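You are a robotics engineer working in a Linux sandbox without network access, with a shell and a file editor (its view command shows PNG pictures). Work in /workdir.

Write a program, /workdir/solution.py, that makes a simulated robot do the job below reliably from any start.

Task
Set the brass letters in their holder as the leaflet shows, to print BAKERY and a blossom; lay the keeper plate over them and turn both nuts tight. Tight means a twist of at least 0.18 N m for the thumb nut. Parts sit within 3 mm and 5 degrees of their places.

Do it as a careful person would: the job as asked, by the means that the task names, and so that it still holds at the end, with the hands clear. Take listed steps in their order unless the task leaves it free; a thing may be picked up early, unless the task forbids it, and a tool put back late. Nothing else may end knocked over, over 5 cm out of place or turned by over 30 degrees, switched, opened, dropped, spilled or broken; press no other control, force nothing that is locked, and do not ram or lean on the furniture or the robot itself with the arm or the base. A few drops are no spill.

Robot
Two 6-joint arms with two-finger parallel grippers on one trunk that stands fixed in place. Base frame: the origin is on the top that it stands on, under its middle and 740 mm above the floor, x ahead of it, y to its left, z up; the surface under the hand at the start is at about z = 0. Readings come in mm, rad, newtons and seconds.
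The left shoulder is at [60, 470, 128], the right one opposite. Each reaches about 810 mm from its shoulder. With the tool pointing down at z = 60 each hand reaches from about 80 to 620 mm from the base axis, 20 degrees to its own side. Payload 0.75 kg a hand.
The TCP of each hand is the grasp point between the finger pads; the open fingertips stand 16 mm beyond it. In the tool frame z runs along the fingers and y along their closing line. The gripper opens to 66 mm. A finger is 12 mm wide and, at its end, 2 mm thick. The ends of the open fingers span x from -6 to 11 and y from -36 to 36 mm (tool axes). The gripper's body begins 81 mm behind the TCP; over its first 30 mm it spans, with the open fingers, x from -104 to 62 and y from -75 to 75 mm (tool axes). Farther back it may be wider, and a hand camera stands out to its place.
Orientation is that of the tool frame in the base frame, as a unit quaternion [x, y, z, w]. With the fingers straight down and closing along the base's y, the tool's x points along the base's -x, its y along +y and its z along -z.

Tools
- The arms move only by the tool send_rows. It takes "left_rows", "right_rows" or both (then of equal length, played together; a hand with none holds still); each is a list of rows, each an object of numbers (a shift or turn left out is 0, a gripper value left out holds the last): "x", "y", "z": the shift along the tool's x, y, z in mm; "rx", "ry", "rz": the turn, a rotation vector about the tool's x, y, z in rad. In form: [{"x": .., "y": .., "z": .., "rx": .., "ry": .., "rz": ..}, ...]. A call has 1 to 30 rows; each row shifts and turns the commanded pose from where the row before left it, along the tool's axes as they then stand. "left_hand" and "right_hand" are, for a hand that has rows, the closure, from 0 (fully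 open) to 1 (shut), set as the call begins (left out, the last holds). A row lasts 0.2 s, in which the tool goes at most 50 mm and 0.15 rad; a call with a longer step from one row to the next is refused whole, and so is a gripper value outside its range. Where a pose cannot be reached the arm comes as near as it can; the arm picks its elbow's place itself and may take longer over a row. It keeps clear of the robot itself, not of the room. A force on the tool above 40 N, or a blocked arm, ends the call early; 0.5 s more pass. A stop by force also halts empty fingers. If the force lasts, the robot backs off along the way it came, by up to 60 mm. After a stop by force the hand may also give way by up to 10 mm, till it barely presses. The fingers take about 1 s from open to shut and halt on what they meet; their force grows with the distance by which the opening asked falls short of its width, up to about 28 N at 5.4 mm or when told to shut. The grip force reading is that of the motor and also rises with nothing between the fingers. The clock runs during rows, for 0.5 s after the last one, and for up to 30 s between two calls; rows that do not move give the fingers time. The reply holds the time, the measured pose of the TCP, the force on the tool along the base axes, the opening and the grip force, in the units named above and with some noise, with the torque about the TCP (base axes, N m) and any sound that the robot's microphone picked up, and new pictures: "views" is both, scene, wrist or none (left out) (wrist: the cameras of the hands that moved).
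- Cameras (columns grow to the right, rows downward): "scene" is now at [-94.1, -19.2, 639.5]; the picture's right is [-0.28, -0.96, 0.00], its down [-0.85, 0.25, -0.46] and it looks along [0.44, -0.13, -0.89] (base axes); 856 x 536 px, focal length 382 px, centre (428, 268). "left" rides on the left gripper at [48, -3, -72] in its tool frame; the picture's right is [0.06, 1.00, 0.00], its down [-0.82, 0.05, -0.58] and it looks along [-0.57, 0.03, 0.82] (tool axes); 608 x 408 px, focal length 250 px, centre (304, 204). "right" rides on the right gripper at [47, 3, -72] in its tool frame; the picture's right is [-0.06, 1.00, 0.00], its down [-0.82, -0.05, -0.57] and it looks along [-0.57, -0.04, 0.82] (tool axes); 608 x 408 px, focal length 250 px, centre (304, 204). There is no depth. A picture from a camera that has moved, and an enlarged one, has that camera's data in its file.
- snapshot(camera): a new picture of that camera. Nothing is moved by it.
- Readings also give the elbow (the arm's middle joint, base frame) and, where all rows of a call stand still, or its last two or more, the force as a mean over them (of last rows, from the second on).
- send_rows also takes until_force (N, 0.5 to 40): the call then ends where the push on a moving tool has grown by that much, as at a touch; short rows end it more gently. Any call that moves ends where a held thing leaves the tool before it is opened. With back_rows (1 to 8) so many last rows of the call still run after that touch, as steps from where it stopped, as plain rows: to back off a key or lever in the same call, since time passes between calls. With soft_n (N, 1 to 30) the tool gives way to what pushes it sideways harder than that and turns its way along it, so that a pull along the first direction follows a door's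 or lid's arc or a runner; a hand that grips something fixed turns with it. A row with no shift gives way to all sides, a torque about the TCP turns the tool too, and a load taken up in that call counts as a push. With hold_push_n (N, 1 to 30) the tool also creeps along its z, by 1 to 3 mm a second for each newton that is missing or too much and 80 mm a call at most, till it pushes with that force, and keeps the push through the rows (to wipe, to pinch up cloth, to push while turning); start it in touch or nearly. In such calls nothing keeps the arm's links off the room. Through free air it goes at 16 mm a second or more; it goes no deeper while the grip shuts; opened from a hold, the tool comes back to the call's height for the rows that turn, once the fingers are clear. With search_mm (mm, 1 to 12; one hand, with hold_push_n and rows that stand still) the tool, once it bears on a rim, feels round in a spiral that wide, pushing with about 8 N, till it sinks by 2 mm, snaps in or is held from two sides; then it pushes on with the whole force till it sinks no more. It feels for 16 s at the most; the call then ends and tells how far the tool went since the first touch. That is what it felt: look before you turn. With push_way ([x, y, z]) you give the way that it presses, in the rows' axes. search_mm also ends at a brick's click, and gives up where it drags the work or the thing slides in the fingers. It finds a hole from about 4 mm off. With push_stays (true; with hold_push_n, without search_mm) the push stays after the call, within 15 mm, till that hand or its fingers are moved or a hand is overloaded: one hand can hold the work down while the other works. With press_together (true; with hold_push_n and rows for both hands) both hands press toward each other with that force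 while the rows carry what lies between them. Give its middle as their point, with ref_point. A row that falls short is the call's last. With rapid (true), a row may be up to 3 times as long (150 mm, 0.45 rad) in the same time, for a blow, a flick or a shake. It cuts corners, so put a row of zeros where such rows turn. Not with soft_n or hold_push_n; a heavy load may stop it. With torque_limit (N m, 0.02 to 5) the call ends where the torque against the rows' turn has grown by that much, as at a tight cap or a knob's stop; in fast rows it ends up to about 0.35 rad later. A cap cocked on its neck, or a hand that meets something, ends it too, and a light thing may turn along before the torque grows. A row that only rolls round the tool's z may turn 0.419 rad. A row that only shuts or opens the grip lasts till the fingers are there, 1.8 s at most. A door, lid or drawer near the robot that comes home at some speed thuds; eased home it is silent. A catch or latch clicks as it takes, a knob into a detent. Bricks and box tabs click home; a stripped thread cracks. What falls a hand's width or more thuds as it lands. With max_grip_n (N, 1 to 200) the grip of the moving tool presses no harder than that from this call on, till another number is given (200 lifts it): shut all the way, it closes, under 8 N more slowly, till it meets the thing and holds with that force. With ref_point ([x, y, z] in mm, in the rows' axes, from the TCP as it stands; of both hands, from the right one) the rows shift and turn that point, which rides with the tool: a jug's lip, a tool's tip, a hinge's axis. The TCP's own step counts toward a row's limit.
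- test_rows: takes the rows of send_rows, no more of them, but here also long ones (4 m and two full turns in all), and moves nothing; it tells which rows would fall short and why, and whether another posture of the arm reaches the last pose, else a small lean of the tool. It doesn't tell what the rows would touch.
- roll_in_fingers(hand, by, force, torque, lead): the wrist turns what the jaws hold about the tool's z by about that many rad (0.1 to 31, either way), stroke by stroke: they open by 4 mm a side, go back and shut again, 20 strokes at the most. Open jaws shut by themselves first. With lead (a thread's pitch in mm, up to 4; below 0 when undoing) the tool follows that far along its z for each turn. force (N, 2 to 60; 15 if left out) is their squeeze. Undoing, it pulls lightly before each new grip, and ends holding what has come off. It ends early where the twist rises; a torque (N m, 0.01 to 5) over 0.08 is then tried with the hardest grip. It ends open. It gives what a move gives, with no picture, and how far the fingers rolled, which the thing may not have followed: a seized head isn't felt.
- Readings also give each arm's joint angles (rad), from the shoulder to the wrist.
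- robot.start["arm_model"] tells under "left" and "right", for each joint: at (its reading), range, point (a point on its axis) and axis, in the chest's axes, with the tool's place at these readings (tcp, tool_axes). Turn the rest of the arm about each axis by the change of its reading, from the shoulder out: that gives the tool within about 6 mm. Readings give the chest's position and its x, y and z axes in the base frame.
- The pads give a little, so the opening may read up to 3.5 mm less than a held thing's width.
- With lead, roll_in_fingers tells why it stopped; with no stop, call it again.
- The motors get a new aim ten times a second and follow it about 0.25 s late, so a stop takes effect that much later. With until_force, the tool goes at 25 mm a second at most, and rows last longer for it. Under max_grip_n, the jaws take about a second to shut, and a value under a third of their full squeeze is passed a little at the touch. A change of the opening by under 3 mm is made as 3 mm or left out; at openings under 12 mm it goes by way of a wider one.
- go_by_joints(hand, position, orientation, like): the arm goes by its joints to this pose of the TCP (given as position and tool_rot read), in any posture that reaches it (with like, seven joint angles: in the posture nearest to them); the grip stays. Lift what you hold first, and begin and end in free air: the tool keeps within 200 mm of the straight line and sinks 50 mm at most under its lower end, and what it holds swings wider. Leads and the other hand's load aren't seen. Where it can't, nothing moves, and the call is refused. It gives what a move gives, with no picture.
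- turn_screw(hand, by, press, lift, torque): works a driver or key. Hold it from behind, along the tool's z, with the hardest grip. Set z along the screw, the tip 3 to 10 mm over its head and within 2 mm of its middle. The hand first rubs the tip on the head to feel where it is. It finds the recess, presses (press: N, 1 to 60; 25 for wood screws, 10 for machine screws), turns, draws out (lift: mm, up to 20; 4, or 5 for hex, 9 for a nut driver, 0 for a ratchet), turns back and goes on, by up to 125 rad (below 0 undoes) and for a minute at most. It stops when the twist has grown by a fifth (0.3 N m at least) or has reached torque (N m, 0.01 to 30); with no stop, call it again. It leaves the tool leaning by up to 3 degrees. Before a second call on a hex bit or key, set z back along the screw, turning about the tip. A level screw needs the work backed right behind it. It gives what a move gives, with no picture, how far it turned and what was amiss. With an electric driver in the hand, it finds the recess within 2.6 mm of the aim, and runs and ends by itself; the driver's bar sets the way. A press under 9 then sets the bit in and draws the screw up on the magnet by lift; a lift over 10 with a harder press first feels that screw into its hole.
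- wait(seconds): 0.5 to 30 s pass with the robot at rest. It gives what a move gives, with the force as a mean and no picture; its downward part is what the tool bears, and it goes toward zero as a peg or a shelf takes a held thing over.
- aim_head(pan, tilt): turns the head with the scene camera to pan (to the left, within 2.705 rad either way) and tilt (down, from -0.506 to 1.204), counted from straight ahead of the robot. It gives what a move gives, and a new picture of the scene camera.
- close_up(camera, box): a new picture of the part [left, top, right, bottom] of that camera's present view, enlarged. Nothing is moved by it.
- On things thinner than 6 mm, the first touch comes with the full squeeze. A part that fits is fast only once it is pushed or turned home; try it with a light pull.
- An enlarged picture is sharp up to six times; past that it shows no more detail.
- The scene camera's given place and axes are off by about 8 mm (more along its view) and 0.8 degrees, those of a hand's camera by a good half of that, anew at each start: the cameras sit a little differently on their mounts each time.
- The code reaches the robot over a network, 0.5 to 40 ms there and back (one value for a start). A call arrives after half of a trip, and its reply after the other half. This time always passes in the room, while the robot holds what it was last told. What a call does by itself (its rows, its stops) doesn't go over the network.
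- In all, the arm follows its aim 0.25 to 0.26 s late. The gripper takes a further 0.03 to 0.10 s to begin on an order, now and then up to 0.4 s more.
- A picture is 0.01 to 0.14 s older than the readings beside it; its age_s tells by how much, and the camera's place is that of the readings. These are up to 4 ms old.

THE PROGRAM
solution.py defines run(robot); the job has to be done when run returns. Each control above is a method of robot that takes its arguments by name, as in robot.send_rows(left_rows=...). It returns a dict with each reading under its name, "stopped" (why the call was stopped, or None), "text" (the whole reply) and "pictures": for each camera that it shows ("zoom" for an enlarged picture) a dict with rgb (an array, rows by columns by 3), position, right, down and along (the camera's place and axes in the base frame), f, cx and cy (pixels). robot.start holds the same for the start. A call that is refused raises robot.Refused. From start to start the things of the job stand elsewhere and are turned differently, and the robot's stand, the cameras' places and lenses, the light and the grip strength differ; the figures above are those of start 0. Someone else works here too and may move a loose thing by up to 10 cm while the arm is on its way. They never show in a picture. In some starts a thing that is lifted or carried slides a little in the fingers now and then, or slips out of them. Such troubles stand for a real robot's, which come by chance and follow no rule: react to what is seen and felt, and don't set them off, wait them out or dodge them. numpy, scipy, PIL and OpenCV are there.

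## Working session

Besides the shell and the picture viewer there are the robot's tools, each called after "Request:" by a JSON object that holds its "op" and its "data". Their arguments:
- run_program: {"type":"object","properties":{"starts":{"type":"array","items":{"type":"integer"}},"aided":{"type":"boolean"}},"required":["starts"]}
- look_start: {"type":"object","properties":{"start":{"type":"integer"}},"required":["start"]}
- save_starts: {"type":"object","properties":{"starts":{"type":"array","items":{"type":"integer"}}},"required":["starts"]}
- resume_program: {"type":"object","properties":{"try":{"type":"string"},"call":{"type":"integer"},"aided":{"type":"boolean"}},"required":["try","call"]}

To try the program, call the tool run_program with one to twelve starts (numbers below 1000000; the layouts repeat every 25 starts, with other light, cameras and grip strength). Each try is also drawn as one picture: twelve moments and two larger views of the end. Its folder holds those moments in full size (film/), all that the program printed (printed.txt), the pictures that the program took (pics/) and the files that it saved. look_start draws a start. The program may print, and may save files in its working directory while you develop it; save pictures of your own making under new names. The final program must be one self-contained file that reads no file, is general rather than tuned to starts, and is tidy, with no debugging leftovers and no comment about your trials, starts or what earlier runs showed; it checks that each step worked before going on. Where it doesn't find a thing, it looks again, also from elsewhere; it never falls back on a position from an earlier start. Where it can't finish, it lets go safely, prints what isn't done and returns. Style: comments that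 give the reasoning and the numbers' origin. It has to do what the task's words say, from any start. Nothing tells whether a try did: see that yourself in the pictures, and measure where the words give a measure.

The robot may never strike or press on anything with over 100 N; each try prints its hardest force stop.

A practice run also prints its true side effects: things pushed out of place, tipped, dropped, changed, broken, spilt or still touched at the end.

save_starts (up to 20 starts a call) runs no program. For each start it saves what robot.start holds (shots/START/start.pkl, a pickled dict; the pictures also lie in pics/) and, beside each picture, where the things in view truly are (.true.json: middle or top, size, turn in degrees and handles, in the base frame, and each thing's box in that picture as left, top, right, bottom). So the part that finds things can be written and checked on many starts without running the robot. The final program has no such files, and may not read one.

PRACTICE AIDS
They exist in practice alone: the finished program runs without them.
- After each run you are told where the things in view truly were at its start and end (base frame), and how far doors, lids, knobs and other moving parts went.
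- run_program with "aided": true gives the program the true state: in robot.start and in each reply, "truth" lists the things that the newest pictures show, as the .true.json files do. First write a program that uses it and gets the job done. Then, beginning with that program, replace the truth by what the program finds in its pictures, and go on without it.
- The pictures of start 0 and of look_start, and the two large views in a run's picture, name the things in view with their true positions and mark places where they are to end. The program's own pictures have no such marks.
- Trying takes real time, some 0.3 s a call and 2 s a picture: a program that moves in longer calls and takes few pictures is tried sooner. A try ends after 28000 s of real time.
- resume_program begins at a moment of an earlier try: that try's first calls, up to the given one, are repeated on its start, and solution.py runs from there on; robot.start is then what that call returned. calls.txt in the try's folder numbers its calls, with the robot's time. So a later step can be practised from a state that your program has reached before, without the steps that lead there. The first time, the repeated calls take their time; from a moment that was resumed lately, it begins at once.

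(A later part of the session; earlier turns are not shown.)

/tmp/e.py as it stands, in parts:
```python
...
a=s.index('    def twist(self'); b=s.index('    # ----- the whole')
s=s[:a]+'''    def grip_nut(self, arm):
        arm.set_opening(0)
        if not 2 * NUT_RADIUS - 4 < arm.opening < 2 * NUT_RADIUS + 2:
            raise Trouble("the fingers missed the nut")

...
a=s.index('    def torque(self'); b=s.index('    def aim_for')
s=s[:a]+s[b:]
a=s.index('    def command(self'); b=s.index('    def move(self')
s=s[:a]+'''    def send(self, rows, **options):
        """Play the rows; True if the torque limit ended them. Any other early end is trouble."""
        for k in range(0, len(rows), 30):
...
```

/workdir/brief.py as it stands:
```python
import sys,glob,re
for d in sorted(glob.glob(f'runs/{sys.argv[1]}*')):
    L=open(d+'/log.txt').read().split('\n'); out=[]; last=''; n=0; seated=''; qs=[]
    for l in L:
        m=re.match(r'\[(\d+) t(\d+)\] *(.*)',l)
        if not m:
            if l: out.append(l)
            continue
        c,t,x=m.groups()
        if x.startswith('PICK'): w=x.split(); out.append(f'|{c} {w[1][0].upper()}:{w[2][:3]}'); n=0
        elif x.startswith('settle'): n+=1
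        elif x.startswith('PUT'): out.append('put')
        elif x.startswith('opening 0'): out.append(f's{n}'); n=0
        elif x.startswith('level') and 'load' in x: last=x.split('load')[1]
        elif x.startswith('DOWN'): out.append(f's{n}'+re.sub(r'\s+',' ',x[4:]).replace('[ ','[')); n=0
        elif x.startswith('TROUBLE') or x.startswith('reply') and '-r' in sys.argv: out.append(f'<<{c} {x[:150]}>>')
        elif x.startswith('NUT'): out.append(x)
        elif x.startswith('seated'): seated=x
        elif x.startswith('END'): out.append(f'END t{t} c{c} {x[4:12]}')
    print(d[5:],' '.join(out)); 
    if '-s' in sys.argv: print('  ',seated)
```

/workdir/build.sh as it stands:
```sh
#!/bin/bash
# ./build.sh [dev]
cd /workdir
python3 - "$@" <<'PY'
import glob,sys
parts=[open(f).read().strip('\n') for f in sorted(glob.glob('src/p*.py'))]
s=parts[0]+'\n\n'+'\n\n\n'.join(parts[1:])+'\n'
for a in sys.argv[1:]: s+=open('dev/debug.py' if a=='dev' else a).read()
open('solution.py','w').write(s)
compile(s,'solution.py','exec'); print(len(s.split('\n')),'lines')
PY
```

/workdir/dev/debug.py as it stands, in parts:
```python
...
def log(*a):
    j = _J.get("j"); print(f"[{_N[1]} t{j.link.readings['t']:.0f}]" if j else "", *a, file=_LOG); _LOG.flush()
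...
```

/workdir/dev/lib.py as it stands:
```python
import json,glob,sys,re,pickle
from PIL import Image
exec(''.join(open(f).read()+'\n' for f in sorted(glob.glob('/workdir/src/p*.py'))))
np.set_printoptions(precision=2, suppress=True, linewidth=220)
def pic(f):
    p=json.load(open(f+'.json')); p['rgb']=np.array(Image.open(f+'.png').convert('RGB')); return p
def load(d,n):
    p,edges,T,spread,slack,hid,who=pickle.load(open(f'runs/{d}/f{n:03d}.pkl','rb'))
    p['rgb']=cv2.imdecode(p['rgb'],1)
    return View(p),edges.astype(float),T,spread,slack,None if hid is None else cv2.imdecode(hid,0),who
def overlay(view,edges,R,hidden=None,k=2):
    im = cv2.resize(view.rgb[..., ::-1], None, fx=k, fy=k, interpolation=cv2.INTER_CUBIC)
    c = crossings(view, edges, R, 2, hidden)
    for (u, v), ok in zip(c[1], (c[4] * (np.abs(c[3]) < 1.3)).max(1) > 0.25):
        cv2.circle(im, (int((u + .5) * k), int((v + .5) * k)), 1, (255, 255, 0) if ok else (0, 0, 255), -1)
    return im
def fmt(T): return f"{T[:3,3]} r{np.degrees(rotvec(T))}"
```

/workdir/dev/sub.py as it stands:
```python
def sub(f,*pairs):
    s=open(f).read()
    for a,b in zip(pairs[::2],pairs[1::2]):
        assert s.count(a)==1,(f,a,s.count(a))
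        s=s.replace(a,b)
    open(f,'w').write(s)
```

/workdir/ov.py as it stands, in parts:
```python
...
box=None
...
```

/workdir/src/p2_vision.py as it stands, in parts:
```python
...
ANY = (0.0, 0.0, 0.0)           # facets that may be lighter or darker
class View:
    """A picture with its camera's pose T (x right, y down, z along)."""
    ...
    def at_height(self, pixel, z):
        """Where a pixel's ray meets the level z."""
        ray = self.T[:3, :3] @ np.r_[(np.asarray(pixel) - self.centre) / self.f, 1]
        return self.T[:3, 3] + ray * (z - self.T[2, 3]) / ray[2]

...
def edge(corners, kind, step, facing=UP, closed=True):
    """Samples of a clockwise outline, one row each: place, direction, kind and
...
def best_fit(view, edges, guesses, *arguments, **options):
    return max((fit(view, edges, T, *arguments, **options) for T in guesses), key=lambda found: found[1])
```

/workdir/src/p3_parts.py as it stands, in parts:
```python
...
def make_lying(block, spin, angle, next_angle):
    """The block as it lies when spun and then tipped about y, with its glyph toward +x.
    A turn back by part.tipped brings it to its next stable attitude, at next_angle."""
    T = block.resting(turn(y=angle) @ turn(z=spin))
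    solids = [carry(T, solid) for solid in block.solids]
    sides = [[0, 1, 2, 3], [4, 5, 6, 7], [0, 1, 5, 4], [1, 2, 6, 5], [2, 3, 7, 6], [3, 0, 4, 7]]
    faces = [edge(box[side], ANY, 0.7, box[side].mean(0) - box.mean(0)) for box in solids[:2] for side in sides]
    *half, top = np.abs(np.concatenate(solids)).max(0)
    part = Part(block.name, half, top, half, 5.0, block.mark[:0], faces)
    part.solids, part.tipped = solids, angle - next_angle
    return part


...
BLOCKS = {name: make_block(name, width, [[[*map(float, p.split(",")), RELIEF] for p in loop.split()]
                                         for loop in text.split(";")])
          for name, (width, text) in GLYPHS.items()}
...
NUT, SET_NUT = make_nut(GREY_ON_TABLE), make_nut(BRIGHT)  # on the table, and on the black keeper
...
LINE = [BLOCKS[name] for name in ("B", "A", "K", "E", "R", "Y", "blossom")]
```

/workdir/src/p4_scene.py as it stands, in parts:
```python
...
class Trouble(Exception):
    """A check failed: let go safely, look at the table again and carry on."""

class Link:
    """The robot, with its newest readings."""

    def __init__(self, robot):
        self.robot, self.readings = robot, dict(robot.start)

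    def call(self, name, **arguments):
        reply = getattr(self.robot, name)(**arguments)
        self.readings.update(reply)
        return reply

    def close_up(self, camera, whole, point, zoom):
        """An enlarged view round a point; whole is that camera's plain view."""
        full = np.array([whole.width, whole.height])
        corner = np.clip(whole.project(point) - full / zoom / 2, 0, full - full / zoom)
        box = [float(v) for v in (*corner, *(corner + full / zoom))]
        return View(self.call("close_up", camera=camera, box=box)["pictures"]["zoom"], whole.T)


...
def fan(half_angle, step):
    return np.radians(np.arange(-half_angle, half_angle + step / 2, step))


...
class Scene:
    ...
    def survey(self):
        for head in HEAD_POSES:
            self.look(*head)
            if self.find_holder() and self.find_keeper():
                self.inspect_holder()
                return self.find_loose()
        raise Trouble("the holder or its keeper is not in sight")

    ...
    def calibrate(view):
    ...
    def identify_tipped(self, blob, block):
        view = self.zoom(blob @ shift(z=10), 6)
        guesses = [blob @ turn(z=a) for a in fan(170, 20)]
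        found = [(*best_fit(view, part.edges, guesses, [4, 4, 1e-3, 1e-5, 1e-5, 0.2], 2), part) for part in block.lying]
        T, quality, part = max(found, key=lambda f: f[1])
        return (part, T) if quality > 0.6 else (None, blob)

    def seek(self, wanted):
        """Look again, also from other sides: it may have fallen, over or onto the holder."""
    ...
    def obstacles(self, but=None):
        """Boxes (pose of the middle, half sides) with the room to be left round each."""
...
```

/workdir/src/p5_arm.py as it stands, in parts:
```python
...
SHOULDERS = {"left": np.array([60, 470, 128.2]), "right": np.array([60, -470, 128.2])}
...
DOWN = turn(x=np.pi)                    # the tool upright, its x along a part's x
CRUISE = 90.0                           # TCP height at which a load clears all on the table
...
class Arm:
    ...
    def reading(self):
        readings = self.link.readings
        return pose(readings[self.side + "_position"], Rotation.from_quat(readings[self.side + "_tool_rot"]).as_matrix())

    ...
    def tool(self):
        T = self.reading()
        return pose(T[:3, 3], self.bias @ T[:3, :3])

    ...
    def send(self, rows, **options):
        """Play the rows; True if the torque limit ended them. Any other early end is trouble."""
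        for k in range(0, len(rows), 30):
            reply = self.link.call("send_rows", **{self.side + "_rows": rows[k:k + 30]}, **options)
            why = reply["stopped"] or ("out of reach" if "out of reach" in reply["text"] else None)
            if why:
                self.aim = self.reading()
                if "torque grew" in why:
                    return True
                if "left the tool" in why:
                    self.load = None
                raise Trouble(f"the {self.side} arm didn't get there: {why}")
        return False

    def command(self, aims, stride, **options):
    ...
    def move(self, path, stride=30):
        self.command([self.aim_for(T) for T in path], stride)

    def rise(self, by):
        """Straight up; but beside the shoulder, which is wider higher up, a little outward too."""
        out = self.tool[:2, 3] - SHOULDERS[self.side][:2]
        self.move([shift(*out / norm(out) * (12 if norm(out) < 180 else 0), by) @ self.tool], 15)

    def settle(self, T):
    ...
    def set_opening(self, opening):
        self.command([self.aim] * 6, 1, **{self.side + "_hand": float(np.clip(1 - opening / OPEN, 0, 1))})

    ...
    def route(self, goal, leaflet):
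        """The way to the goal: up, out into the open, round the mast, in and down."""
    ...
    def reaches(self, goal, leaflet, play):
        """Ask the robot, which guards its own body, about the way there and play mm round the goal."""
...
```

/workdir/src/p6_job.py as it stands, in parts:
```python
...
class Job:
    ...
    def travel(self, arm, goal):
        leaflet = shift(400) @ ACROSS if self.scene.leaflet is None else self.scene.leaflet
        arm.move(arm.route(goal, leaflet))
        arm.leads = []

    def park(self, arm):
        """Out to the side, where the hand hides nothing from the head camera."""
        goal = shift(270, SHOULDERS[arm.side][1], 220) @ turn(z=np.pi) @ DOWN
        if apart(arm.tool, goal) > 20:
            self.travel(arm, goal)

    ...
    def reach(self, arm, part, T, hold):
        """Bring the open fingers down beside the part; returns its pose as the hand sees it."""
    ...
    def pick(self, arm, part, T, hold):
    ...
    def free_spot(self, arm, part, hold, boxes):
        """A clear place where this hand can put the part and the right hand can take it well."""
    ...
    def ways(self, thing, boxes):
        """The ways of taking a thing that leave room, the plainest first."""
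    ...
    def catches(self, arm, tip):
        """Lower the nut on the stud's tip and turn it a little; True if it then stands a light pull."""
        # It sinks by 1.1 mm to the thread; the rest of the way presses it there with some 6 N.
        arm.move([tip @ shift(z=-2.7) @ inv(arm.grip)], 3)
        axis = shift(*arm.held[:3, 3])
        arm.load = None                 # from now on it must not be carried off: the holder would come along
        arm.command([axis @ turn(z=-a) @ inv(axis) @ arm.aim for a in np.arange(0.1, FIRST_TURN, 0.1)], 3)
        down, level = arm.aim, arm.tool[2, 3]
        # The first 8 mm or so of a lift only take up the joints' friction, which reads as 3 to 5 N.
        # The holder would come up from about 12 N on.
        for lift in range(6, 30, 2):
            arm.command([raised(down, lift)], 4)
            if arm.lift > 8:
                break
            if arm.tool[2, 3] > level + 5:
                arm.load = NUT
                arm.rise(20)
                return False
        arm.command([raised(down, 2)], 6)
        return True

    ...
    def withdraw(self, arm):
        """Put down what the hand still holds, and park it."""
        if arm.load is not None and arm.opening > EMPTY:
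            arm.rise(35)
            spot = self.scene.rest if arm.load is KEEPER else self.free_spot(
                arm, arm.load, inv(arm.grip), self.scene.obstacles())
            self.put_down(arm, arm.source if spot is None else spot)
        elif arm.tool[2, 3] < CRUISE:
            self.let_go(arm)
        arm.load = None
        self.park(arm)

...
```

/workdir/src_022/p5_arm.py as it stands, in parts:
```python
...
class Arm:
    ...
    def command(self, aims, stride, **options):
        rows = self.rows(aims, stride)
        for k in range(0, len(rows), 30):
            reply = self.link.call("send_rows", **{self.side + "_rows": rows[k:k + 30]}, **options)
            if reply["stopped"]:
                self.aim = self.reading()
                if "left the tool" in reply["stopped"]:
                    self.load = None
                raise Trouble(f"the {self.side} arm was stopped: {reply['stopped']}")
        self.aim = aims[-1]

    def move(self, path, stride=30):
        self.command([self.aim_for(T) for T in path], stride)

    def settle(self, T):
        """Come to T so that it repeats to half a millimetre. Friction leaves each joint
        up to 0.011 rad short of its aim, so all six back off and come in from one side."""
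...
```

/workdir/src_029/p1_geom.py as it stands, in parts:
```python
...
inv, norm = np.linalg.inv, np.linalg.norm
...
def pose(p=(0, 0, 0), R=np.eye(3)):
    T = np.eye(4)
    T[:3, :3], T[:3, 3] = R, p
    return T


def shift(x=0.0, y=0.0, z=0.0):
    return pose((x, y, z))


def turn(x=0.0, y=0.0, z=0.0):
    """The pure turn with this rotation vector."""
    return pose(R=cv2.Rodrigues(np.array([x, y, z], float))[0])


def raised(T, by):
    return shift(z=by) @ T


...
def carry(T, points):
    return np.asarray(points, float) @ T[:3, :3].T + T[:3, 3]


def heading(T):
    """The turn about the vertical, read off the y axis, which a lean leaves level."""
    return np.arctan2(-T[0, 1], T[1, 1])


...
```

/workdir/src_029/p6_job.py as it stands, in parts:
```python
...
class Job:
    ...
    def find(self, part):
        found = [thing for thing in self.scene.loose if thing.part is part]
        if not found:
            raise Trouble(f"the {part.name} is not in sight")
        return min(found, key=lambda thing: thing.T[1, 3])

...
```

```bash
cd /workdir; python3 brief.py 030 -r; grep -E "PICK|PUT|pull|fit.*(sight|check_grip) |opening 0" runs/030_start3/log.txt | head -16 | cut -c1-170; grep pull runs/030_start3/log.txt | cut -c1-100; grep -B14 -A6 TROUBLE runs/030_start3/log.txt | cut -c1-170
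```

```text
030_start3 NUT seek Y tipped 1.57 [163.8  56.2  -0. ] h26.7 tilt[-0.  0.] |30 L:Y s2 put |63 R:Y s2 s2 [-0.1 -0.3 -0.2] |92 R:blo s2 s2 [0.1 -0.4 0.4] |120 R:kee s2 <<140 reply send_rows {} | right joints allow a turn about the tool's z of: [3.316, -2.618] stopped in row 1 (right hand): the held thing left the tool; the>> <<140 TROUBLE the right arm didn't get there: stopped in row 1 (right hand): the held thing left the tool; the commanded pose is now the measured one>> |149 R:nut s2 NUT tip [104.    0.2  13.1] NUT catch True s10 s0 s0 s0 s0 s0 s0 <<237 reply send_rows {'torque_limit': 0.144} | right joints allow a turn about the tool's z of: [1.222, -4.887] stopped in row 24 (right hand): the torque >> s3 <<251 reply send_rows {'torque_limit': 0.288, 'ref_point': [4.3, 0.0, 0.0]} | right joints allow a turn about the tool's z of: [5.76, -0.349] stopped in row>> NUT tw0.29+ |264 L:nut s2 put |293 R:nut s3 NUT tip [-102.1    0.2   13.1] NUT catch True s8 s0 s2 s3 s2 s2 s0 <<416 reply send_rows {'torque_limit': 0.144} | right joints allow a turn about the tool's z of: [1.222, -4.712] stopped in row 24 (right hand): the torque >> s2 NUT tw0.29- s2 <<440 reply send_rows {'torque_limit': 0.252, 'ref_point': [4.3, 0.0, 0.0]} | right joints allow a turn about the tool's z of: [5.76, -0.175] stopped in row>> NUT tw0.25+ s2 <<459 reply send_rows {'torque_limit': 0.144} | right joints allow a turn about the tool's z of: [5.76, -0.175] stopped in row 2 (right hand): the torque gr>> s3 <<472 reply send_rows {'torque_limit': 0.288, 'ref_point': [4.3, 0.0, 0.0]} | right joints allow a turn about the tool's z of: [5.585, -0.349] stopped in ro>> NUT tw0.29+ END t1358 c483 cpu 54.6
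[30 t555] PICK left Y [163.8  56.2  -0. ] h26.7 tilt[-0.  0.] hold [ 3.9  0.  23. ] r[-0.  28.6  0. ]
[34 t569]   fit1 sight q0.79 d [0. 0. 0.] r[ 0.  0. -0.]
[36 t573]   fit2 sight q0.77 d [-0.  -1.3  0.8] r[-0.5  0.3  0.2]
[38 t577]  opening 0.0 -> 20.1 f33.4
[40 t578]   fit3 check_grip q0.68 d [-0.6 -0.3 -0.4] r[-0.6 -0.3  1. ]
[40 t578] PUT left [249.3 -90.   12.6] h-0.0 tilt[  0.  -54.4]
[63 t604] PICK right Y [ 233.5 -101.9    0. ] h176.9 tilt[ 0. -0.] hold [-4.3  0.  26.5] r[-0.  0.  0.]
[67 t618]   fit4 sight q0.96 d [-0.2  1.  -0.3] r[2.1 0.7 1.5]
[69 t620]   fit5 sight q0.95 d [ 0.1 -0.2  0.3] r[-0.2 -0.   0.2]
[71 t623]  opening 0.0 -> 20.1 f33.3
[73 t624]   fit6 check_grip q0.94 d [ 0.1 -0.1 -0.3] r[-0.1 -0.3  0.1]
[77 t632]   fit7 check_grip q0.82 d [-0.1 -0.1 -0. ] r[-0.1  0.1 -0. ]
[79 t634]   fit9 check_grip q0.90 d [ 0.   0.1 -0. ] r[ 0.4 -0.1 -0.2]
[81 t637]   fit11 check_grip q0.99 d [0. 0. 0.] r[0.  0.  0.1]
[92 t650] PICK right blossom [  29.1 -116.6   -0. ] h71.1 tilt[-0. -0.] hold [-4.3  0.  26.5] r[-0.  0.  0.]
[97 t667]   fit13 sight q0.96 d [-0.1  0.3 -0.5] r[ 0.6 -0.3 -1.6]
[180 t779]   pull [ 167.5 -215.6   51.6] F[ 0.2 -1.4  6.2]
[181 t780]   pull [ 167.1 -215.6   51.7] F[ 1.3  2.8 -9.7]
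[182 t781]   pull [ 167.  -215.6   51.6] F[-0.5 -1.5 -0.2]
[322 t1053]   pull [164.6 -10.7  51.8] F[0.4 0.3 8.4]
[323 t1054]   pull [164.6 -10.7  51.8] F[0.7 1.  0. ]
[324 t1054]   pull [164.6 -10.9  51.8] F[ 0.9 -0.5 -3.3]
[325 t1055]   pull [164.6 -10.9  52. ] F[-0.9 -2.3 -6.1]
[326 t1056]   pull [164.5 -11.   52.7] F[ 0.  -2.1 -8.6]
[327 t1057]   pull [164.5 -11.   51.8] F[ 0.2 -0.4  8.2]
[132 t725]  settle right [ 160.2 -106.3   64.2] err [-0.5  0.3 -0.6] r[ 0.2 -0.3 -0.3] lead [-7.1  1.9 -2.3] F[0.6 1.5 0.5]
[134 t725]   fit25 check_grip q0.96 d [-0.   0.  -0.2] r[-0.   0.1  0. ]
[134 t725]   grip [  4.5  -0.1 -14.8] r[-0.3  0.8 -0.2] w47.1
[134 t725]   search sight_holder s0.77 d [ 2.7  4.  -0. ] r[ 0. -0. -0.]
[134 t725]   fit26 sight_holder q0.98 d [ 0.5 -0.1  0.4] r[-0.2  0.1  0. ]
[134 t725]   level [ 164.4 -113.3   21.5] h-90.0 tilt[0. 0.] bias [ 1.9  1.5 -3. ] load [-2.7 -4.6 27.4] r[ 0.5  0.2 -0.8]
[135 t727]  settle right [ 164.1 -109.5   54.8] err [ 0.9 -0.1  0.8] r[-0.2  0.   0.1] lead [-7.9  1.9 -3.1] F[1.3 1.8 1.6]
[137 t727]   fit27 check_grip q0.95 d [-0.  -0.   0.2] r[-0.  -0.1 -0. ]
[137 t727]   grip [  4.5  -0.1 -14.6] r[-0.3  0.8 -0.2] w47.1
[137 t727]   fit28 sight_holder q1.00 d [-0.   0.2  0. ] r[-0.1 -0.   0.1]
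[137 t727]   level [ 164.6 -113.3   21.5] h-90.0 tilt[-0.  0.] bias [ 1.9  1.4 -3. ] load [ 1.   0.3 19.6] r[ 0.  -0.3 -0.4]
[138 t729]  move right [ 164.4 -109.5   46. ] err [-0.5  0.5  0.9] r[-0.2  0.   0.1] F[0.9 0.9 0. ]
[139 t729]  move right [ 164.4 -109.5   43. ] err [-0.4  0.5  0.5] r[-0.3 -0.   0.3] F[1.4 1.5 1.4]
[140 t730]   reply send_rows {} | right joints allow a turn about the tool's z of: [3.316, -2.618] stopped in row 1 (right hand): the held thing left the tool; the comman
[140 t730] TROUBLE the right arm didn't get there: stopped in row 1 (right hand): the held thing left the tool; the commanded pose is now the measured one
[141 t732]  opening 34.1 -> 34.4 f0.1
[142 t733]  move right [ 165.1 -109.1   88.1] err [-6.9 -1.8 -9.7] r[-0.6  1.3  0.3] F[ 0.9 -0.5 -3.6]
[143 t739]  move right [ 270. -470.  220.] err [-11.3   3.2  -9.4] r[1.6 2.  1.3] F[-2.3 -0.2 -3.2]
[148 t740] SURVEY holder [ 161.  -109.4   21. ] h-90.0 tilt[-0. -0.] keeper [ 161.5 -110.9   21. ] h-90.0 tilt[-0.  0.] cov True nuts [] leaflet [ 400.  -192.5    0. ] h-
[148 t740]    seated B:0.99,0.8,0.1 A:-0.01,0.8,-0.0 K:-0.02,0.8,-0.1 E:-0.00,-0.2,0.2 R:-0.18,0.1,-0.1 Y:-0.06,0.8,0.0 bl:0.04,0.8,-0.0
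[148 t740]    loose ?:-99,-376,-0 ?:-75,-340,-0 nut:246,-207,0 ?:383,10,-0 P:70,80,-86 nut:241,179,-0 ?:-87,420,-0 ?:137,420,-0
```

```bash
cd /workdir; sed -i 's/for lift in range(6, 30, 2):/for lift in range(4, 30, 2):/' src/p6_job.py; cat > dev/t1.py <<'E'

def run(robot):
    j = _J["j"] = Job(robot); t0 = time.process_time()
    rng = np.random.default_rng(int(abs(robot.start["left_position"][0]) * 10))
    try:
        for arm in (j.left, j.right): j.park(arm); arm.calibrate()
        for k, part in enumerate(LINE[:5] + [NUT]):
            j.scene.survey()
            th = j.scene.find(part); boxes = j.scene.obstacles(th)
            W = [w for w in j.ways(th, boxes) if w[0][2] == 0 and (part is NUT or w[0][1] % 180 == 90 * (k % 2))]
            W = [w for w in W[:6] if w[1].reaches(w[2] @ w[3], j.scene.leaflet, 7)]
            if not W: continue
            key, arm, T, hold, d = W[0]
            try:
                j.pick(arm, part, T, hold)
                S = j.free_spot(arm, part, hold, boxes)
                lean = rng.uniform(0.55, 0.75)
                j.travel(arm, raised(S @ hold, rng.uniform(40, 70)) @ turn(y=lean))
                arm.set_opening(50); arm.load = None
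            except Trouble: pass
            j.withdraw(arm)
        j.scene.survey(); log("NUT DROPPED")
        j.run()
    except Exception: traceback.print_exc(file=sys.stdout); traceback.print_exc(file=_LOG)
    log("END cpu", time.process_time() - t0)
E
./build.sh dev dev/t1.py
```

```text
1467 lines
```

Request:
{"op": "run_program", "data": {"starts": [0,1,6], "aided": true}}

```text
start 0: the program ran to its end; ended at 52 s after 41 calls; force stops 0; side effects: type b is still touched; picture: runs/031_start0/film.png
truly, at the start (base frame, mm): letter b block middle [324.0, 171.0, 12.0], turned 20.0 degrees; letter a block middle [-9.0, -131.0, 12.0], turned 118.0 degrees; letter k block middle [179.0, 214.0, 12.0], turned -90.0 degrees; letter e block middle [277.0, 20.0, 12.0], turned -103.0 degrees; letter r block middle [223.0, -477.0, 12.0], turned 126.0 degrees; letter y block middle [154.0, 119.0, 12.0], turned -99.0 degrees; blossom block middle [201.0, -341.0, 12.0], turned -2.0 degrees; keeper plate middle [255.0, -193.0, 17.0], turned -91.0 degrees; thumb nut middle [101.0, 333.0, 5.0], turned 2.0 degrees; thumb nut middle [288.0, -357.0, 5.0], turned 45.0 degrees; leaflet middle [478.0, -164.0, 133.0], turned -102.0 degrees; keeper rest middle [255.0, -193.0, 7.0], turned -91.0 degrees; type holder middle [160.0, -110.0, 20.0], turned -90.0 degrees; letter p block middle [70.0, 80.0, 12.0], turned -86.0 degrees; letter f block middle [80.0, -380.0, 12.0], turned -85.0 degrees; gold foil reel middle [560.0, -440.0, 50.0], turned 90.0 degrees
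truly, at the end (base frame, mm): letter b block middle [251.0, 20.0, 68.0], turned -89.0 degrees; letter a block middle [-9.0, -131.0, 12.0], turned 118.0 degrees; letter k block middle [179.0, 214.0, 12.0], turned -90.0 degrees; letter e block middle [277.0, 20.0, 12.0], turned -103.0 degrees; letter r block middle [223.0, -477.0, 12.0], turned 126.0 degrees; letter y block middle [154.0, 119.0, 12.0], turned -99.0 degrees; blossom block middle [201.0, -341.0, 12.0], turned -2.0 degrees; keeper plate middle [255.0, -193.0, 17.0], turned -91.0 degrees; thumb nut middle [101.0, 333.0, 5.0], turned 2.0 degrees; thumb nut middle [288.0, -357.0, 5.0], turned 45.0 degrees; type holder middle [160.0, -110.0, 20.0], turned -90.0 degrees; letter p block middle [70.0, 80.0, 12.0], turned -86.0 degrees; keeper rest middle [255.0, -193.0, 7.0], turned -91.0 degrees; leaflet middle [478.0, -164.0, 133.0], turned -102.0 degrees; letter f block middle [80.0, -380.0, 12.0], turned -85.0 degrees; silver foil reel middle [540.0, -520.0, 30.0], turned 90.0 degrees
truly, parts that move: cake slice blank right side turns from 90 (shut) to 0 (open) degrees: -0 at the start, -0 to -0 on the way, -0 at the end; cake slice blank right ear turns from 107 (shut) to 0 (open) degrees: -0 at the start, -0 to -0 on the way, -0 at the end
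Traceback (most recent call last):
  File "solution.py", line 1462, in run
    j.withdraw(arm)
    ~~~~~~~~~~^^^^^
  File "solution.py", line 1333, in withdraw
    arm.rise(35)
    ~~~~~~~~^^^^
  File "solution.py", line 784, in rise
    self.move([shift(*out / norm(out) * (12 if norm(out) < 180 else 0), by) @ self.tool], 15)
    ~~~~~~~~~^^^^^^^^^^^^^^^^^^^^^^^^^^^^^^^^^^^^^^^^^^^^^^^^^^^^^^^^^^^^^^^^^^^^^^^^^^^^^^^^
  File "solution.py", line 1402, in g
    r = f(self, *a, **k)
  File "solution.py", line 779, in move
    self.command([self.aim_for(T) for T in path], stride)
    ~~~~~~~~~~~~^^^^^^^^^^^^^^^^^^^^^^^^^^^^^^^^^^^^^^^^^
  File "solution.py", line 1402, in g
    r = f(self, *a, **k)
  File "solution.py", line 775, in command
    self.send(self.rows(aims, stride), **options)
    ~~~~~~~~~^^^^^^^^^^^^^^^^^^^^^^^^^^^^^^^^^^^^
  File "solution.py", line 771, in send
    raise Trouble(f"the {self.side} arm didn't get there: {why}")
<run_path>.Trouble: the left arm didn't get there: out of reach

start 1: the program ran to its end; ended at 172 s after 126 calls; force stops 0; side effects: type a on the floor; picture: runs/031_start1/film.png
truly, at the start (base frame, mm): letter b block middle [1.0, 225.0, 12.0], turned 58.0 degrees; letter a block middle [2.0, -267.0, 12.0], turned -73.0 degrees; letter k block middle [346.0, -64.0, 12.0], turned 157.0 degrees; letter e block middle [350.0, 97.0, 12.0], turned 94.0 degrees; letter r block middle [164.0, -327.0, 12.0], turned -45.0 degrees; letter y block middle [123.0, 190.0, 12.0], turned 86.0 degrees; blossom block middle [275.0, -308.0, 12.0], turned 35.0 degrees; keeper plate middle [274.0, -88.0, 17.0], turned -81.0 degrees; thumb nut middle [151.0, 353.0, 5.0], turned -163.0 degrees; thumb nut middle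 [71.0, -137.0, 5.0], turned -128.0 degrees; leaflet middle [508.0, -93.0, 133.0], turned -93.0 degrees; keeper rest middle [274.0, -88.0, 7.0], turned -81.0 degrees; type holder middle [160.0, -110.0, 20.0], turned -90.0 degrees; letter p block middle [70.0, 80.0, 12.0], turned -86.0 degrees; gold foil reel middle [560.0, -440.0, 50.0], turned 90.0 degrees; letter f block middle [80.0, -380.0, 12.0], turned -85.0 degrees
truly, at the end (base frame, mm): letter b block middle [404.0, 26.0, 9.0], turned 175.0 degrees; letter a block middle [-450.0, -190.0, -727.0], turned -113.0 degrees; letter k block middle [95.0, -285.0, 13.0], turned 145.0 degrees; letter e block middle [130.0, 100.0, 12.0], turned -179.0 degrees; letter r block middle [164.0, -327.0, 12.0], turned -45.0 degrees; letter y block middle [123.0, 190.0, 12.0], turned 86.0 degrees; blossom block middle [275.0, -308.0, 12.0], turned 35.0 degrees; keeper plate middle [274.0, -88.0, 17.0], turned -81.0 degrees; thumb nut middle [151.0, 353.0, 5.0], turned -163.0 degrees; thumb nut middle [71.0, -137.0, 5.0], turned -128.0 degrees; letter p block middle [70.0, 80.0, 12.0], turned -86.0 degrees; type holder middle [160.0, -110.0, 20.0], turned -90.0 degrees; keeper rest middle [274.0, -88.0, 7.0], turned -81.0 degrees; letter f block middle [80.0, -380.0, 12.0], turned -85.0 degrees; silver foil reel middle [540.0, -520.0, 30.0], turned 90.0 degrees; gold foil reel middle [560.0, -440.0, 50.0], turned 90.0 degrees
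truly, parts that move: cake slice blank right side turns from 90 (shut) to 0 (open) degrees: -0 at the start, -0 to -0 on the way, -0 at the end; cake slice blank right ear turns from 107 (shut) to 0 (open) degrees: -0 at the start, -0 to -0 on the way, -0 at the end
Traceback (most recent call last):
  File "solution.py", line 1462, in run
    j.withdraw(arm)
    ~~~~~~~~~~^^^^^
  File "solution.py", line 1338, in withdraw
    self.let_go(arm)
    ~~~~~~~~~~~^^^^^
  File "solution.py", line 1027, in let_go
    arm.rise(45)
    ~~~~~~~~^^^^
  File "solution.py", line 784, in rise
    self.move([shift(*out / norm(out) * (12 if norm(out) < 180 else 0), by) @ self.tool], 15)
    ~~~~~~~~~^^^^^^^^^^^^^^^^^^^^^^^^^^^^^^^^^^^^^^^^^^^^^^^^^^^^^^^^^^^^^^^^^^^^^^^^^^^^^^^^
  File "solution.py", line 1402, in g
    r = f(self, *a, **k)
  File "solution.py", line 779, in move
    self.command([self.aim_for(T) for T in path], stride)
    ~~~~~~~~~~~~^^^^^^^^^^^^^^^^^^^^^^^^^^^^^^^^^^^^^^^^^
  File "solution.py", line 1402, in g
    r = f(self, *a, **k)
  File "solution.py", line 775, in command
    self.send(self.rows(aims, stride), **options)
    ~~~~~~~~~^^^^^^^^^^^^^^^^^^^^^^^^^^^^^^^^^^^^
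  File "solution.py", line 771, in send
    raise Trouble(f"the {self.side} arm didn't get there: {why}")
<run_path>.Trouble: the left arm didn't get there: out of reach

start 6: the program ran to its end; ended at 732 s after 469 calls; force stops 0; side effects: none; picture: runs/031_start6/film.png
truly, at the start (base frame, mm): letter b block middle [21.0, 147.0, 12.0], turned 145.0 degrees; letter a block middle [59.0, -72.0, 12.0], turned -52.0 degrees; letter k block middle [213.0, 218.0, 12.0], turned 68.0 degrees; letter e block middle [124.0, 173.0, 12.0], turned 76.0 degrees; letter r block middle [26.0, -319.0, 12.0], turned 119.0 degrees; letter y block middle [212.0, 141.0, 12.0], turned -152.0 degrees; blossom block middle [37.0, -198.0, 12.0], turned 68.0 degrees; keeper plate middle [312.0, -34.0, 17.0], turned -87.0 degrees; thumb nut middle [47.0, 247.0, 5.0], turned 72.0 degrees; thumb nut middle [275.0, -208.0, 5.0], turned -80.0 degrees; keeper rest middle [312.0, -34.0, 7.0], turned -87.0 degrees; leaflet middle [500.0, -20.0, 133.0], turned -84.0 degrees; type holder middle [160.0, -60.0, 20.0], turned -90.0 degrees; letter p block middle [70.0, 130.0, 12.0], turned -86.0 degrees; letter f block middle [80.0, -330.0, 12.0], turned -85.0 degrees; gold foil reel middle [560.0, -390.0, 50.0], turned 90.0 degrees
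truly, at the end (base frame, mm): letter b block middle [159.0, -121.0, 26.0], turned -90.0 degrees; letter a block middle [159.0, -102.0, 26.0], turned -90.0 degrees; letter k block middle [229.0, 6.0, 13.0], turned -23.0 degrees; letter e block middle [226.0, 201.0, 9.0], turned -95.0 degrees; letter r block middle [214.0, -118.0, 10.0], turned -148.0 degrees; letter y block middle [212.0, 141.0, 12.0], turned -152.0 degrees; blossom block middle [37.0, -198.0, 12.0], turned 68.0 degrees; keeper plate middle [312.0, -34.0, 17.0], turned -87.0 degrees; thumb nut middle [47.0, 247.0, 5.0], turned 72.0 degrees; thumb nut middle [363.0, -180.0, 5.0], turned 22.0 degrees; letter f block middle [80.0, -330.0, 12.0], turned -85.0 degrees; cake slice blank right side middle [217.0, 693.0, 1.0], turned to -0.0 degrees (shut 90.0, open 0.0); cake slice blank right ear middle [109.0, 660.0, 1.0], turned to -0.0 degrees (shut 107.0, open 0.0); silver foil reel middle [540.0, -470.0, 30.0], turned 90.0 degrees; gold foil reel middle [560.0, -390.0, 50.0], turned 90.0 degrees; brown slice lid middle [307.0, -759.0, 16.0], turned -170.0 degrees
truly, parts that move: cake slice blank right side turns from 90 (shut) to 0 (open) degrees: -0 at the start, -0 to -0 on the way, -0 at the end; cake slice blank right ear turns from 107 (shut) to 0 (open) degrees: -0 at the start, -0 to -0 on the way, -0 at the end
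Trying again: the K is not where it was.
Trying again: the K is not where it was.
Trying again: the K is not where it was.
Trying again: the K is not where it was.
Trying again: the K is not where it was.
Trying again: the K is not where it was.
Trying again: the K is not where it was.
Trying again: the K is not where it was.
Trying again: the K is not where it was.
Trying again: the K is not where it was.
Not done: set the K, set the E, set the R, set the Y, set the blossom, lay the keeper on, tighten the right nut, tighten the left nut
```

```bash
cd /workdir; for s in 0 1; do grep -B1 TROUBLE runs/031_start$s/log.txt | grep reply | cut -c1-330; done; python3 brief.py 031_start6 | cut -c1-700; grep -A8 "NUT seek K" runs/031_start6/log.txt | head -10 | cut -c1-170
```

```text
[40 t51]   reply send_rows {} | left hand out of reach, approached as far as the arm can: row 28 (row 28: joint 5 at its end (1 is at the shoulder); short by 23.0 mm and 0.0 rad) left joints allow a turn about the tool's z of: [2.618, -3.316]
[41 t52]   reply send_rows {} | left hand out of reach, approached as far as the arm can: row 1 (row 1: joint 5 at its end (1 is at the shoulder); short by 5.0 mm and 0.0 rad) left joints allow a turn about the tool's z of: [2.618, -3.316]
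[126 t172]   reply send_rows {} | left hand out of reach, approached as far as the arm can: row 3 (row 3: joint 5 at its end (1 is at the shoulder); short by 7.0 mm and 0.0 rad) left joints allow a turn about the tool's z of: [2.793, -3.142]
031_start6 |28 L:B <<33 TROUBLE the B is not where it was>> |49 L:K s2 |73 L:E s2 <<87 TROUBLE the left arm didn't get there: stopped in row 16 (left hand): the held thing left the tool; the commanded pose is now the measured one>> |96 R:R s2 |124 R:nut s3 NUT DROPPED |159 L:B s3 put |188 R:B s2 s2 [-0.4 -0.5 0.2] |217 R:A s2 put |244 R:A s2 s2 [-0.2 -0.5 0.7] NUT seek K tipped 1.33 [ 217.  -118.7    0. ] h-11.4 tilt[-0. -0.] |280 R:K <<288 TROUBLE the K is not where it was>> NUT seek K tipped 1.33 [ 217.  -118.7    0. ] h-11.4 tilt[-0. -0.] |303 R:K <<309 TROUBLE the K is not where it was>> NUT seek K tipped 1.33 [ 217.  -118.7    0. ] h-11.4 tilt[-0. -0.] |325 R:K <<329 TROUBLE the K is no
[277 t406] NUT seek K tipped 1.33 [ 217.  -118.7    0. ] h-11.4 tilt[-0. -0.]
[280 t406] PICK right K [ 217.  -118.7    0. ] h-11.4 tilt[-0. -0.] hold [-0.2  0.  22.6] r[-0.  14.3  0. ]
[281 t419]  move right [ 216.8 -118.7   68.5] err [-0.9 -0.6  2.2] r[ 0.1 -0.2  0.2] F[ 1.2 -0.3  1.4]
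[282 t421]  opening 35.2 -> 35.3 f0.0
[283 t423]  settle right [ 216.8 -118.7   63.5] err [-0.8 -0.1  1.4] r[ 0.5  0.  -0.1] lead [-3.7  0.4 -5.5] F[0.1 0.  1.7]
[284 t423]   fit41 sight q0.55 d [-0.1 -0.  -0.1] r[-0.1  0.   0. ]
[284 t423]   level [ 212.5 -115.3   -0.9] h-10.2 tilt[0. 0.] bias [-0.3 -3.9  0.2]
[285 t427]  settle right [ 212.3 -115.3   42.6] err [ 0.1 -0.  -0.6] r[-0.1  0.1  0. ] lead [-3.9  0.4 -4.9] F[1.3 0.4 2.3]
[286 t427]   fit42 sight q0.54 d [-2.6  0.8  0.9] r[ 3.1  6.4 -1.2]
--
```

```bash
cd /workdir; cat > dev/t2.py <<'E'
exec(open('dev/lib.py').read())
import time
cases=[('031_start6',(214,-118),'R'),('031_start6',(229,6),'K'),('031_start6',(226,201),'E'),('029_start3',(162,54),'Y'),('031_start1',(404,26),'B'),('031_start1',(95,-285),'K')]
tiles=[]
for d,p,name in cases:
    best=None
    for f in sorted(glob.glob(f'runs/{d}/pics/*_zoom.json'),key=lambda f:int(f.split('/')[-1].split('_')[0])):
        j=json.load(open(f))
        if j['f']>2000 and j['position'][2]>500:
            T=pose(j['position'],np.array([j[k] for k in ('right','down','along')]).T)
            q=carry(inv(T),(*p,10)); uv=np.array([j['cx'],j['cy']])+j['f']*q[:2]/q[2]
            if norm(uv-(428,268))<70 and abs(j['along'][1])<0.1: best=f
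    if best is None: print('none',d,p); continue
    v=View(pic(best[:-5])); blob=shift(*v.at_height((428,268),10)[:2])
    out=[]
    for part in BLOCKS[name].lying:
        t=time.time()
        T,q=best_fit(v,part.edges,[blob@turn(z=a) for a in fan(170,20)],[4,4,1e-3,1e-5,1e-5,0.2],2)
        out.append(f'{q:.2f} h{np.degrees(heading(T)):.0f}')
        tiles.append(overlay(v,part.edges,T)[536-150:536+150,856-150:856+150])
    print(best,name,out,time.time()-t)
im=np.vstack([np.hstack(tiles[i:i+6]) if len(tiles[i:i+6])==6 else np.hstack(tiles[i:i+6]+[tiles[0]*0]*3) for i in range(0,len(tiles),6)])
cv2.imwrite('pics/a.png',cv2.resize(im,None,fx=0.85,fy=0.85,interpolation=cv2.INTER_AREA))
E
python3 dev/t2.py
```

```text
runs/031_start6/pics/496_zoom.json R ['0.48 h169', '0.35 h0', '0.57 h-12'] 0.5958676338195801
runs/031_start6/pics/082_zoom.json K ['0.35 h-21', '0.80 h-113', '0.36 h-23'] 0.595449686050415
runs/031_start6/pics/111_zoom.json E ['0.55 h-153', '0.41 h27', '0.59 h-153'] 0.5209376811981201
runs/029_start3/pics/391_zoom.json Y ['0.82 h25', '0.25 h-154', '0.31 h-64'] 0.6199626922607422
none 031_start1 (404, 26)
none 031_start1 (95, -285)
```

View /workdir/pics/a.png

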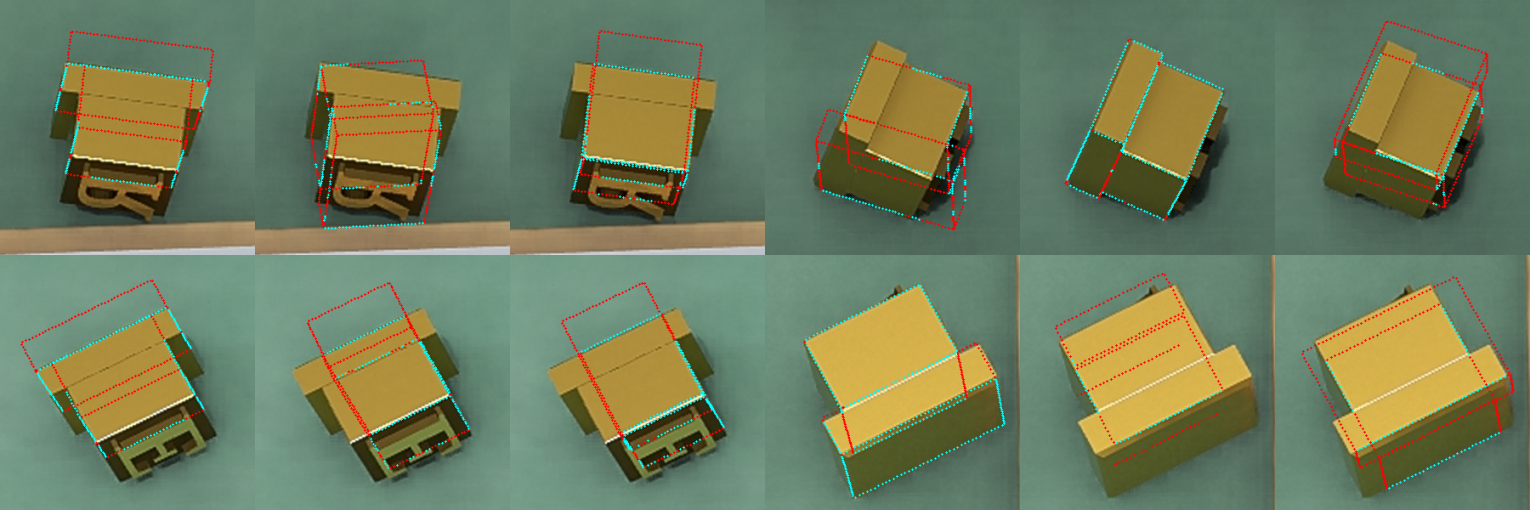

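```bash
cd /workdir; cat > /tmp/e3.py <<'E'
exec(open('dev/sub.py').read())
sub('src/p3_parts.py','edge(box[side], ANY, 0.7, box[side].mean(0) - box.mean(0))','edge(box[side], ANY, 1.2, box[side].mean(0) - box.mean(0))')
sub('src/p4_scene.py','''        guesses = [blob @ turn(z=a) for a in fan(170, 20)]
''','''        guesses = [blob @ shift(x, y) @ turn(z=a) for x in (-4, 0, 4) for y in (-4, 0, 4) for a in fan(170, 20)]
''','''if quality > 0.6 else (None, blob)

    def seek''','''if quality > 0.68 else (None, blob)

    def seek''')
sub('dev/t2.py','[blob@turn(z=a) for a in fan(170,20)]','[blob@shift(x,y)@turn(z=a) for x in (-4,0,4) for y in (-4,0,4) for a in fan(170,20)]')
E
python3 /tmp/e3.py; python3 dev/t2.py; python3 ov.py 031_start6 41 42
```

```text
runs/031_start6/pics/496_zoom.json R ['0.75 h169', '0.45 h167', '0.58 h-12'] 3.467463254928589
runs/031_start6/pics/082_zoom.json K ['0.37 h-110', '0.80 h-113', '0.46 h-23'] 3.548274517059326
runs/031_start6/pics/111_zoom.json E ['0.76 h-153', '0.51 h-152', '0.61 h-153'] 3.3388149738311768
runs/029_start3/pics/391_zoom.json Y ['0.83 h25', '0.39 h-154', '0.31 h-64'] 3.933300018310547
none 031_start1 (404, 26)
none 031_start1 (95, -285)
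```

```bash
cd /workdir; cat > /tmp/e4.py <<'E'
exec(open('dev/sub.py').read())
sub('src/p4_scene.py','''class Link:''','''class Shortfall(Trouble):
    """A pose was out of the arm's reach."""


class Link:''')
sub('src/p5_arm.py','''            why = reply["stopped"] or ("out of reach" if "out of reach" in reply["text"] else None)
            if why:
                self.aim = self.reading()
                if "torque grew" in why:
                    return True
                if "left the tool" in why:
                    self.load = None
                raise Trouble(f"the {self.side} arm didn't get there: {why}")
        return False
''','''            if reply["stopped"]:
                self.aim = self.reading()
                if "torque grew" in reply["stopped"]:
                    return True
                if "left the tool" in reply["stopped"]:
                    self.load = None
                raise Trouble(f"the {self.side} arm {reply['stopped'].split(';')[0]}")
            if "out of reach" in reply["text"]:
                self.aim = self.reading()
                raise Shortfall(f"the {self.side} arm can't reach there")
        return False
''',
'''    def rise(self, by):
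        """Straight up; but beside the shoulder, which is wider higher up, a little outward too."""
        out = self.tool[:2, 3] - SHOULDERS[self.side][:2]
        self.move([shift(*out / norm(out) * (12 if norm(out) < 180 else 0), by) @ self.tool], 15)
''','''    def outward(self, near, far):
        """The shift that brings the tool between these distances from its shoulder."""
        out = self.tool[:2, 3] - SHOULDERS[self.side][:2]
        return out * (np.clip(norm(out), near, far) / norm(out) - 1)

    def fly(self, path, stride=30):
        """Move through free air. If that falls short, ease the joints so that the next move can begin."""
        try:
            self.move(path, stride)
        except Shortfall:
            T = self.tool
            easy = shift(*T[:2, 3] + self.outward(220, 480), max(T[2, 3], CRUISE))
            self.move([easy @ turn(z=heading(T @ DOWN)) @ DOWN], 15)
            raise

    def rise(self, by):
        """Straight up; but beside the shoulder, which is wider higher up, a little outward too."""
        self.fly([shift(*np.clip(self.outward(170, np.inf), -12, 12), by) @ self.tool], 15)
''')
sub('src/p6_job.py','arm.move(arm.route(goal, leaflet))','arm.fly(arm.route(goal, leaflet))',
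'''            arm.rise(35)
''','''            arm.rise(np.clip(CRUISE - arm.tool[2, 3], 0, 35))
''',
'''        elif arm.tool[2, 3] < CRUISE:
''','''        elif arm.tool[2, 3] < CRUISE - 25:
''')
E
python3 /tmp/e4.py; ./build.sh dev; grep aim_head runs/031_start6/calls.txt | sed -n 11,14p
```

```text
1462 lines
240 356.7 s aim_head
269 402.6 s aim_head
273 405.5 s aim_head
292 439.9 s aim_head
```

Request:
{"op": "resume_program", "data": {"try": "031_start6", "call": 269}}

```text
start 6: the program ran to its end; ended at 1070 s after 355 calls; force stops 0; side effects: none; picture: runs/032_start6/film.png
truly, at the start (base frame, mm): letter b block middle [21.0, 147.0, 12.0], turned 145.0 degrees; letter a block middle [59.0, -72.0, 12.0], turned -52.0 degrees; letter k block middle [213.0, 218.0, 12.0], turned 68.0 degrees; letter e block middle [124.0, 173.0, 12.0], turned 76.0 degrees; letter r block middle [26.0, -319.0, 12.0], turned 119.0 degrees; letter y block middle [212.0, 141.0, 12.0], turned -152.0 degrees; blossom block middle [37.0, -198.0, 12.0], turned 68.0 degrees; keeper plate middle [312.0, -34.0, 17.0], turned -87.0 degrees; thumb nut middle [47.0, 247.0, 5.0], turned 72.0 degrees; thumb nut middle [275.0, -208.0, 5.0], turned -80.0 degrees; keeper rest middle [312.0, -34.0, 7.0], turned -87.0 degrees; leaflet middle [500.0, -20.0, 133.0], turned -84.0 degrees; type holder middle [160.0, -60.0, 20.0], turned -90.0 degrees; letter p block middle [70.0, 130.0, 12.0], turned -86.0 degrees; letter f block middle [80.0, -330.0, 12.0], turned -85.0 degrees; gold foil reel middle [560.0, -390.0, 50.0], turned 90.0 degrees
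truly, at the end (base frame, mm): letter b block middle [159.0, -121.0, 26.0], turned -90.0 degrees; letter a block middle [159.0, -102.0, 26.0], turned -90.0 degrees; letter k block middle [91.0, -205.0, 13.0], turned -3.0 degrees; letter e block middle [249.0, -47.0, 12.0], turned -175.0 degrees; letter r block middle [238.0, -122.0, 12.0], turned -1.0 degrees; letter y block middle [212.0, 141.0, 12.0], turned -152.0 degrees; blossom block middle [37.0, -198.0, 12.0], turned 68.0 degrees; keeper plate middle [312.0, -34.0, 17.0], turned -87.0 degrees; thumb nut middle [47.0, 247.0, 5.0], turned 72.0 degrees; thumb nut middle [363.0, -180.0, 5.0], turned 22.0 degrees; letter f block middle [80.0, -330.0, 12.0], turned -85.0 degrees; cake slice blank right side middle [217.0, 693.0, 1.0], turned to -0.0 degrees (shut 90.0, open 0.0); cake slice blank right ear middle [109.0, 660.0, 1.0], turned to -0.0 degrees (shut 107.0, open 0.0); silver foil reel middle [540.0, -470.0, 30.0], turned 90.0 degrees; gold foil reel middle [560.0, -390.0, 50.0], turned 90.0 degrees; brown slice lid middle [307.0, -759.0, 16.0], turned -170.0 degrees
truly, parts that move: cake slice blank right side turns from 90 (shut) to 0 (open) degrees: -0 at the start, -0 to -0 on the way, -0 at the end; cake slice blank right ear turns from 107 (shut) to 0 (open) degrees: -0 at the start, -0 to -0 on the way, -0 at the end
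Trying again: the right arm stopped in row 7 (right hand): the held thing left the tool.
Trying again: the left arm stopped in row 4 (left hand): the held thing left the tool.
Trying again: the K is not in sight.
Trying again: the K is not in sight.
Trying again: the K is not in sight.
Trying again: the K is not in sight.
Not done: set the K, set the E, set the R, set the Y, set the blossom, lay the keeper on, tighten the right nut, tighten the left nut
```

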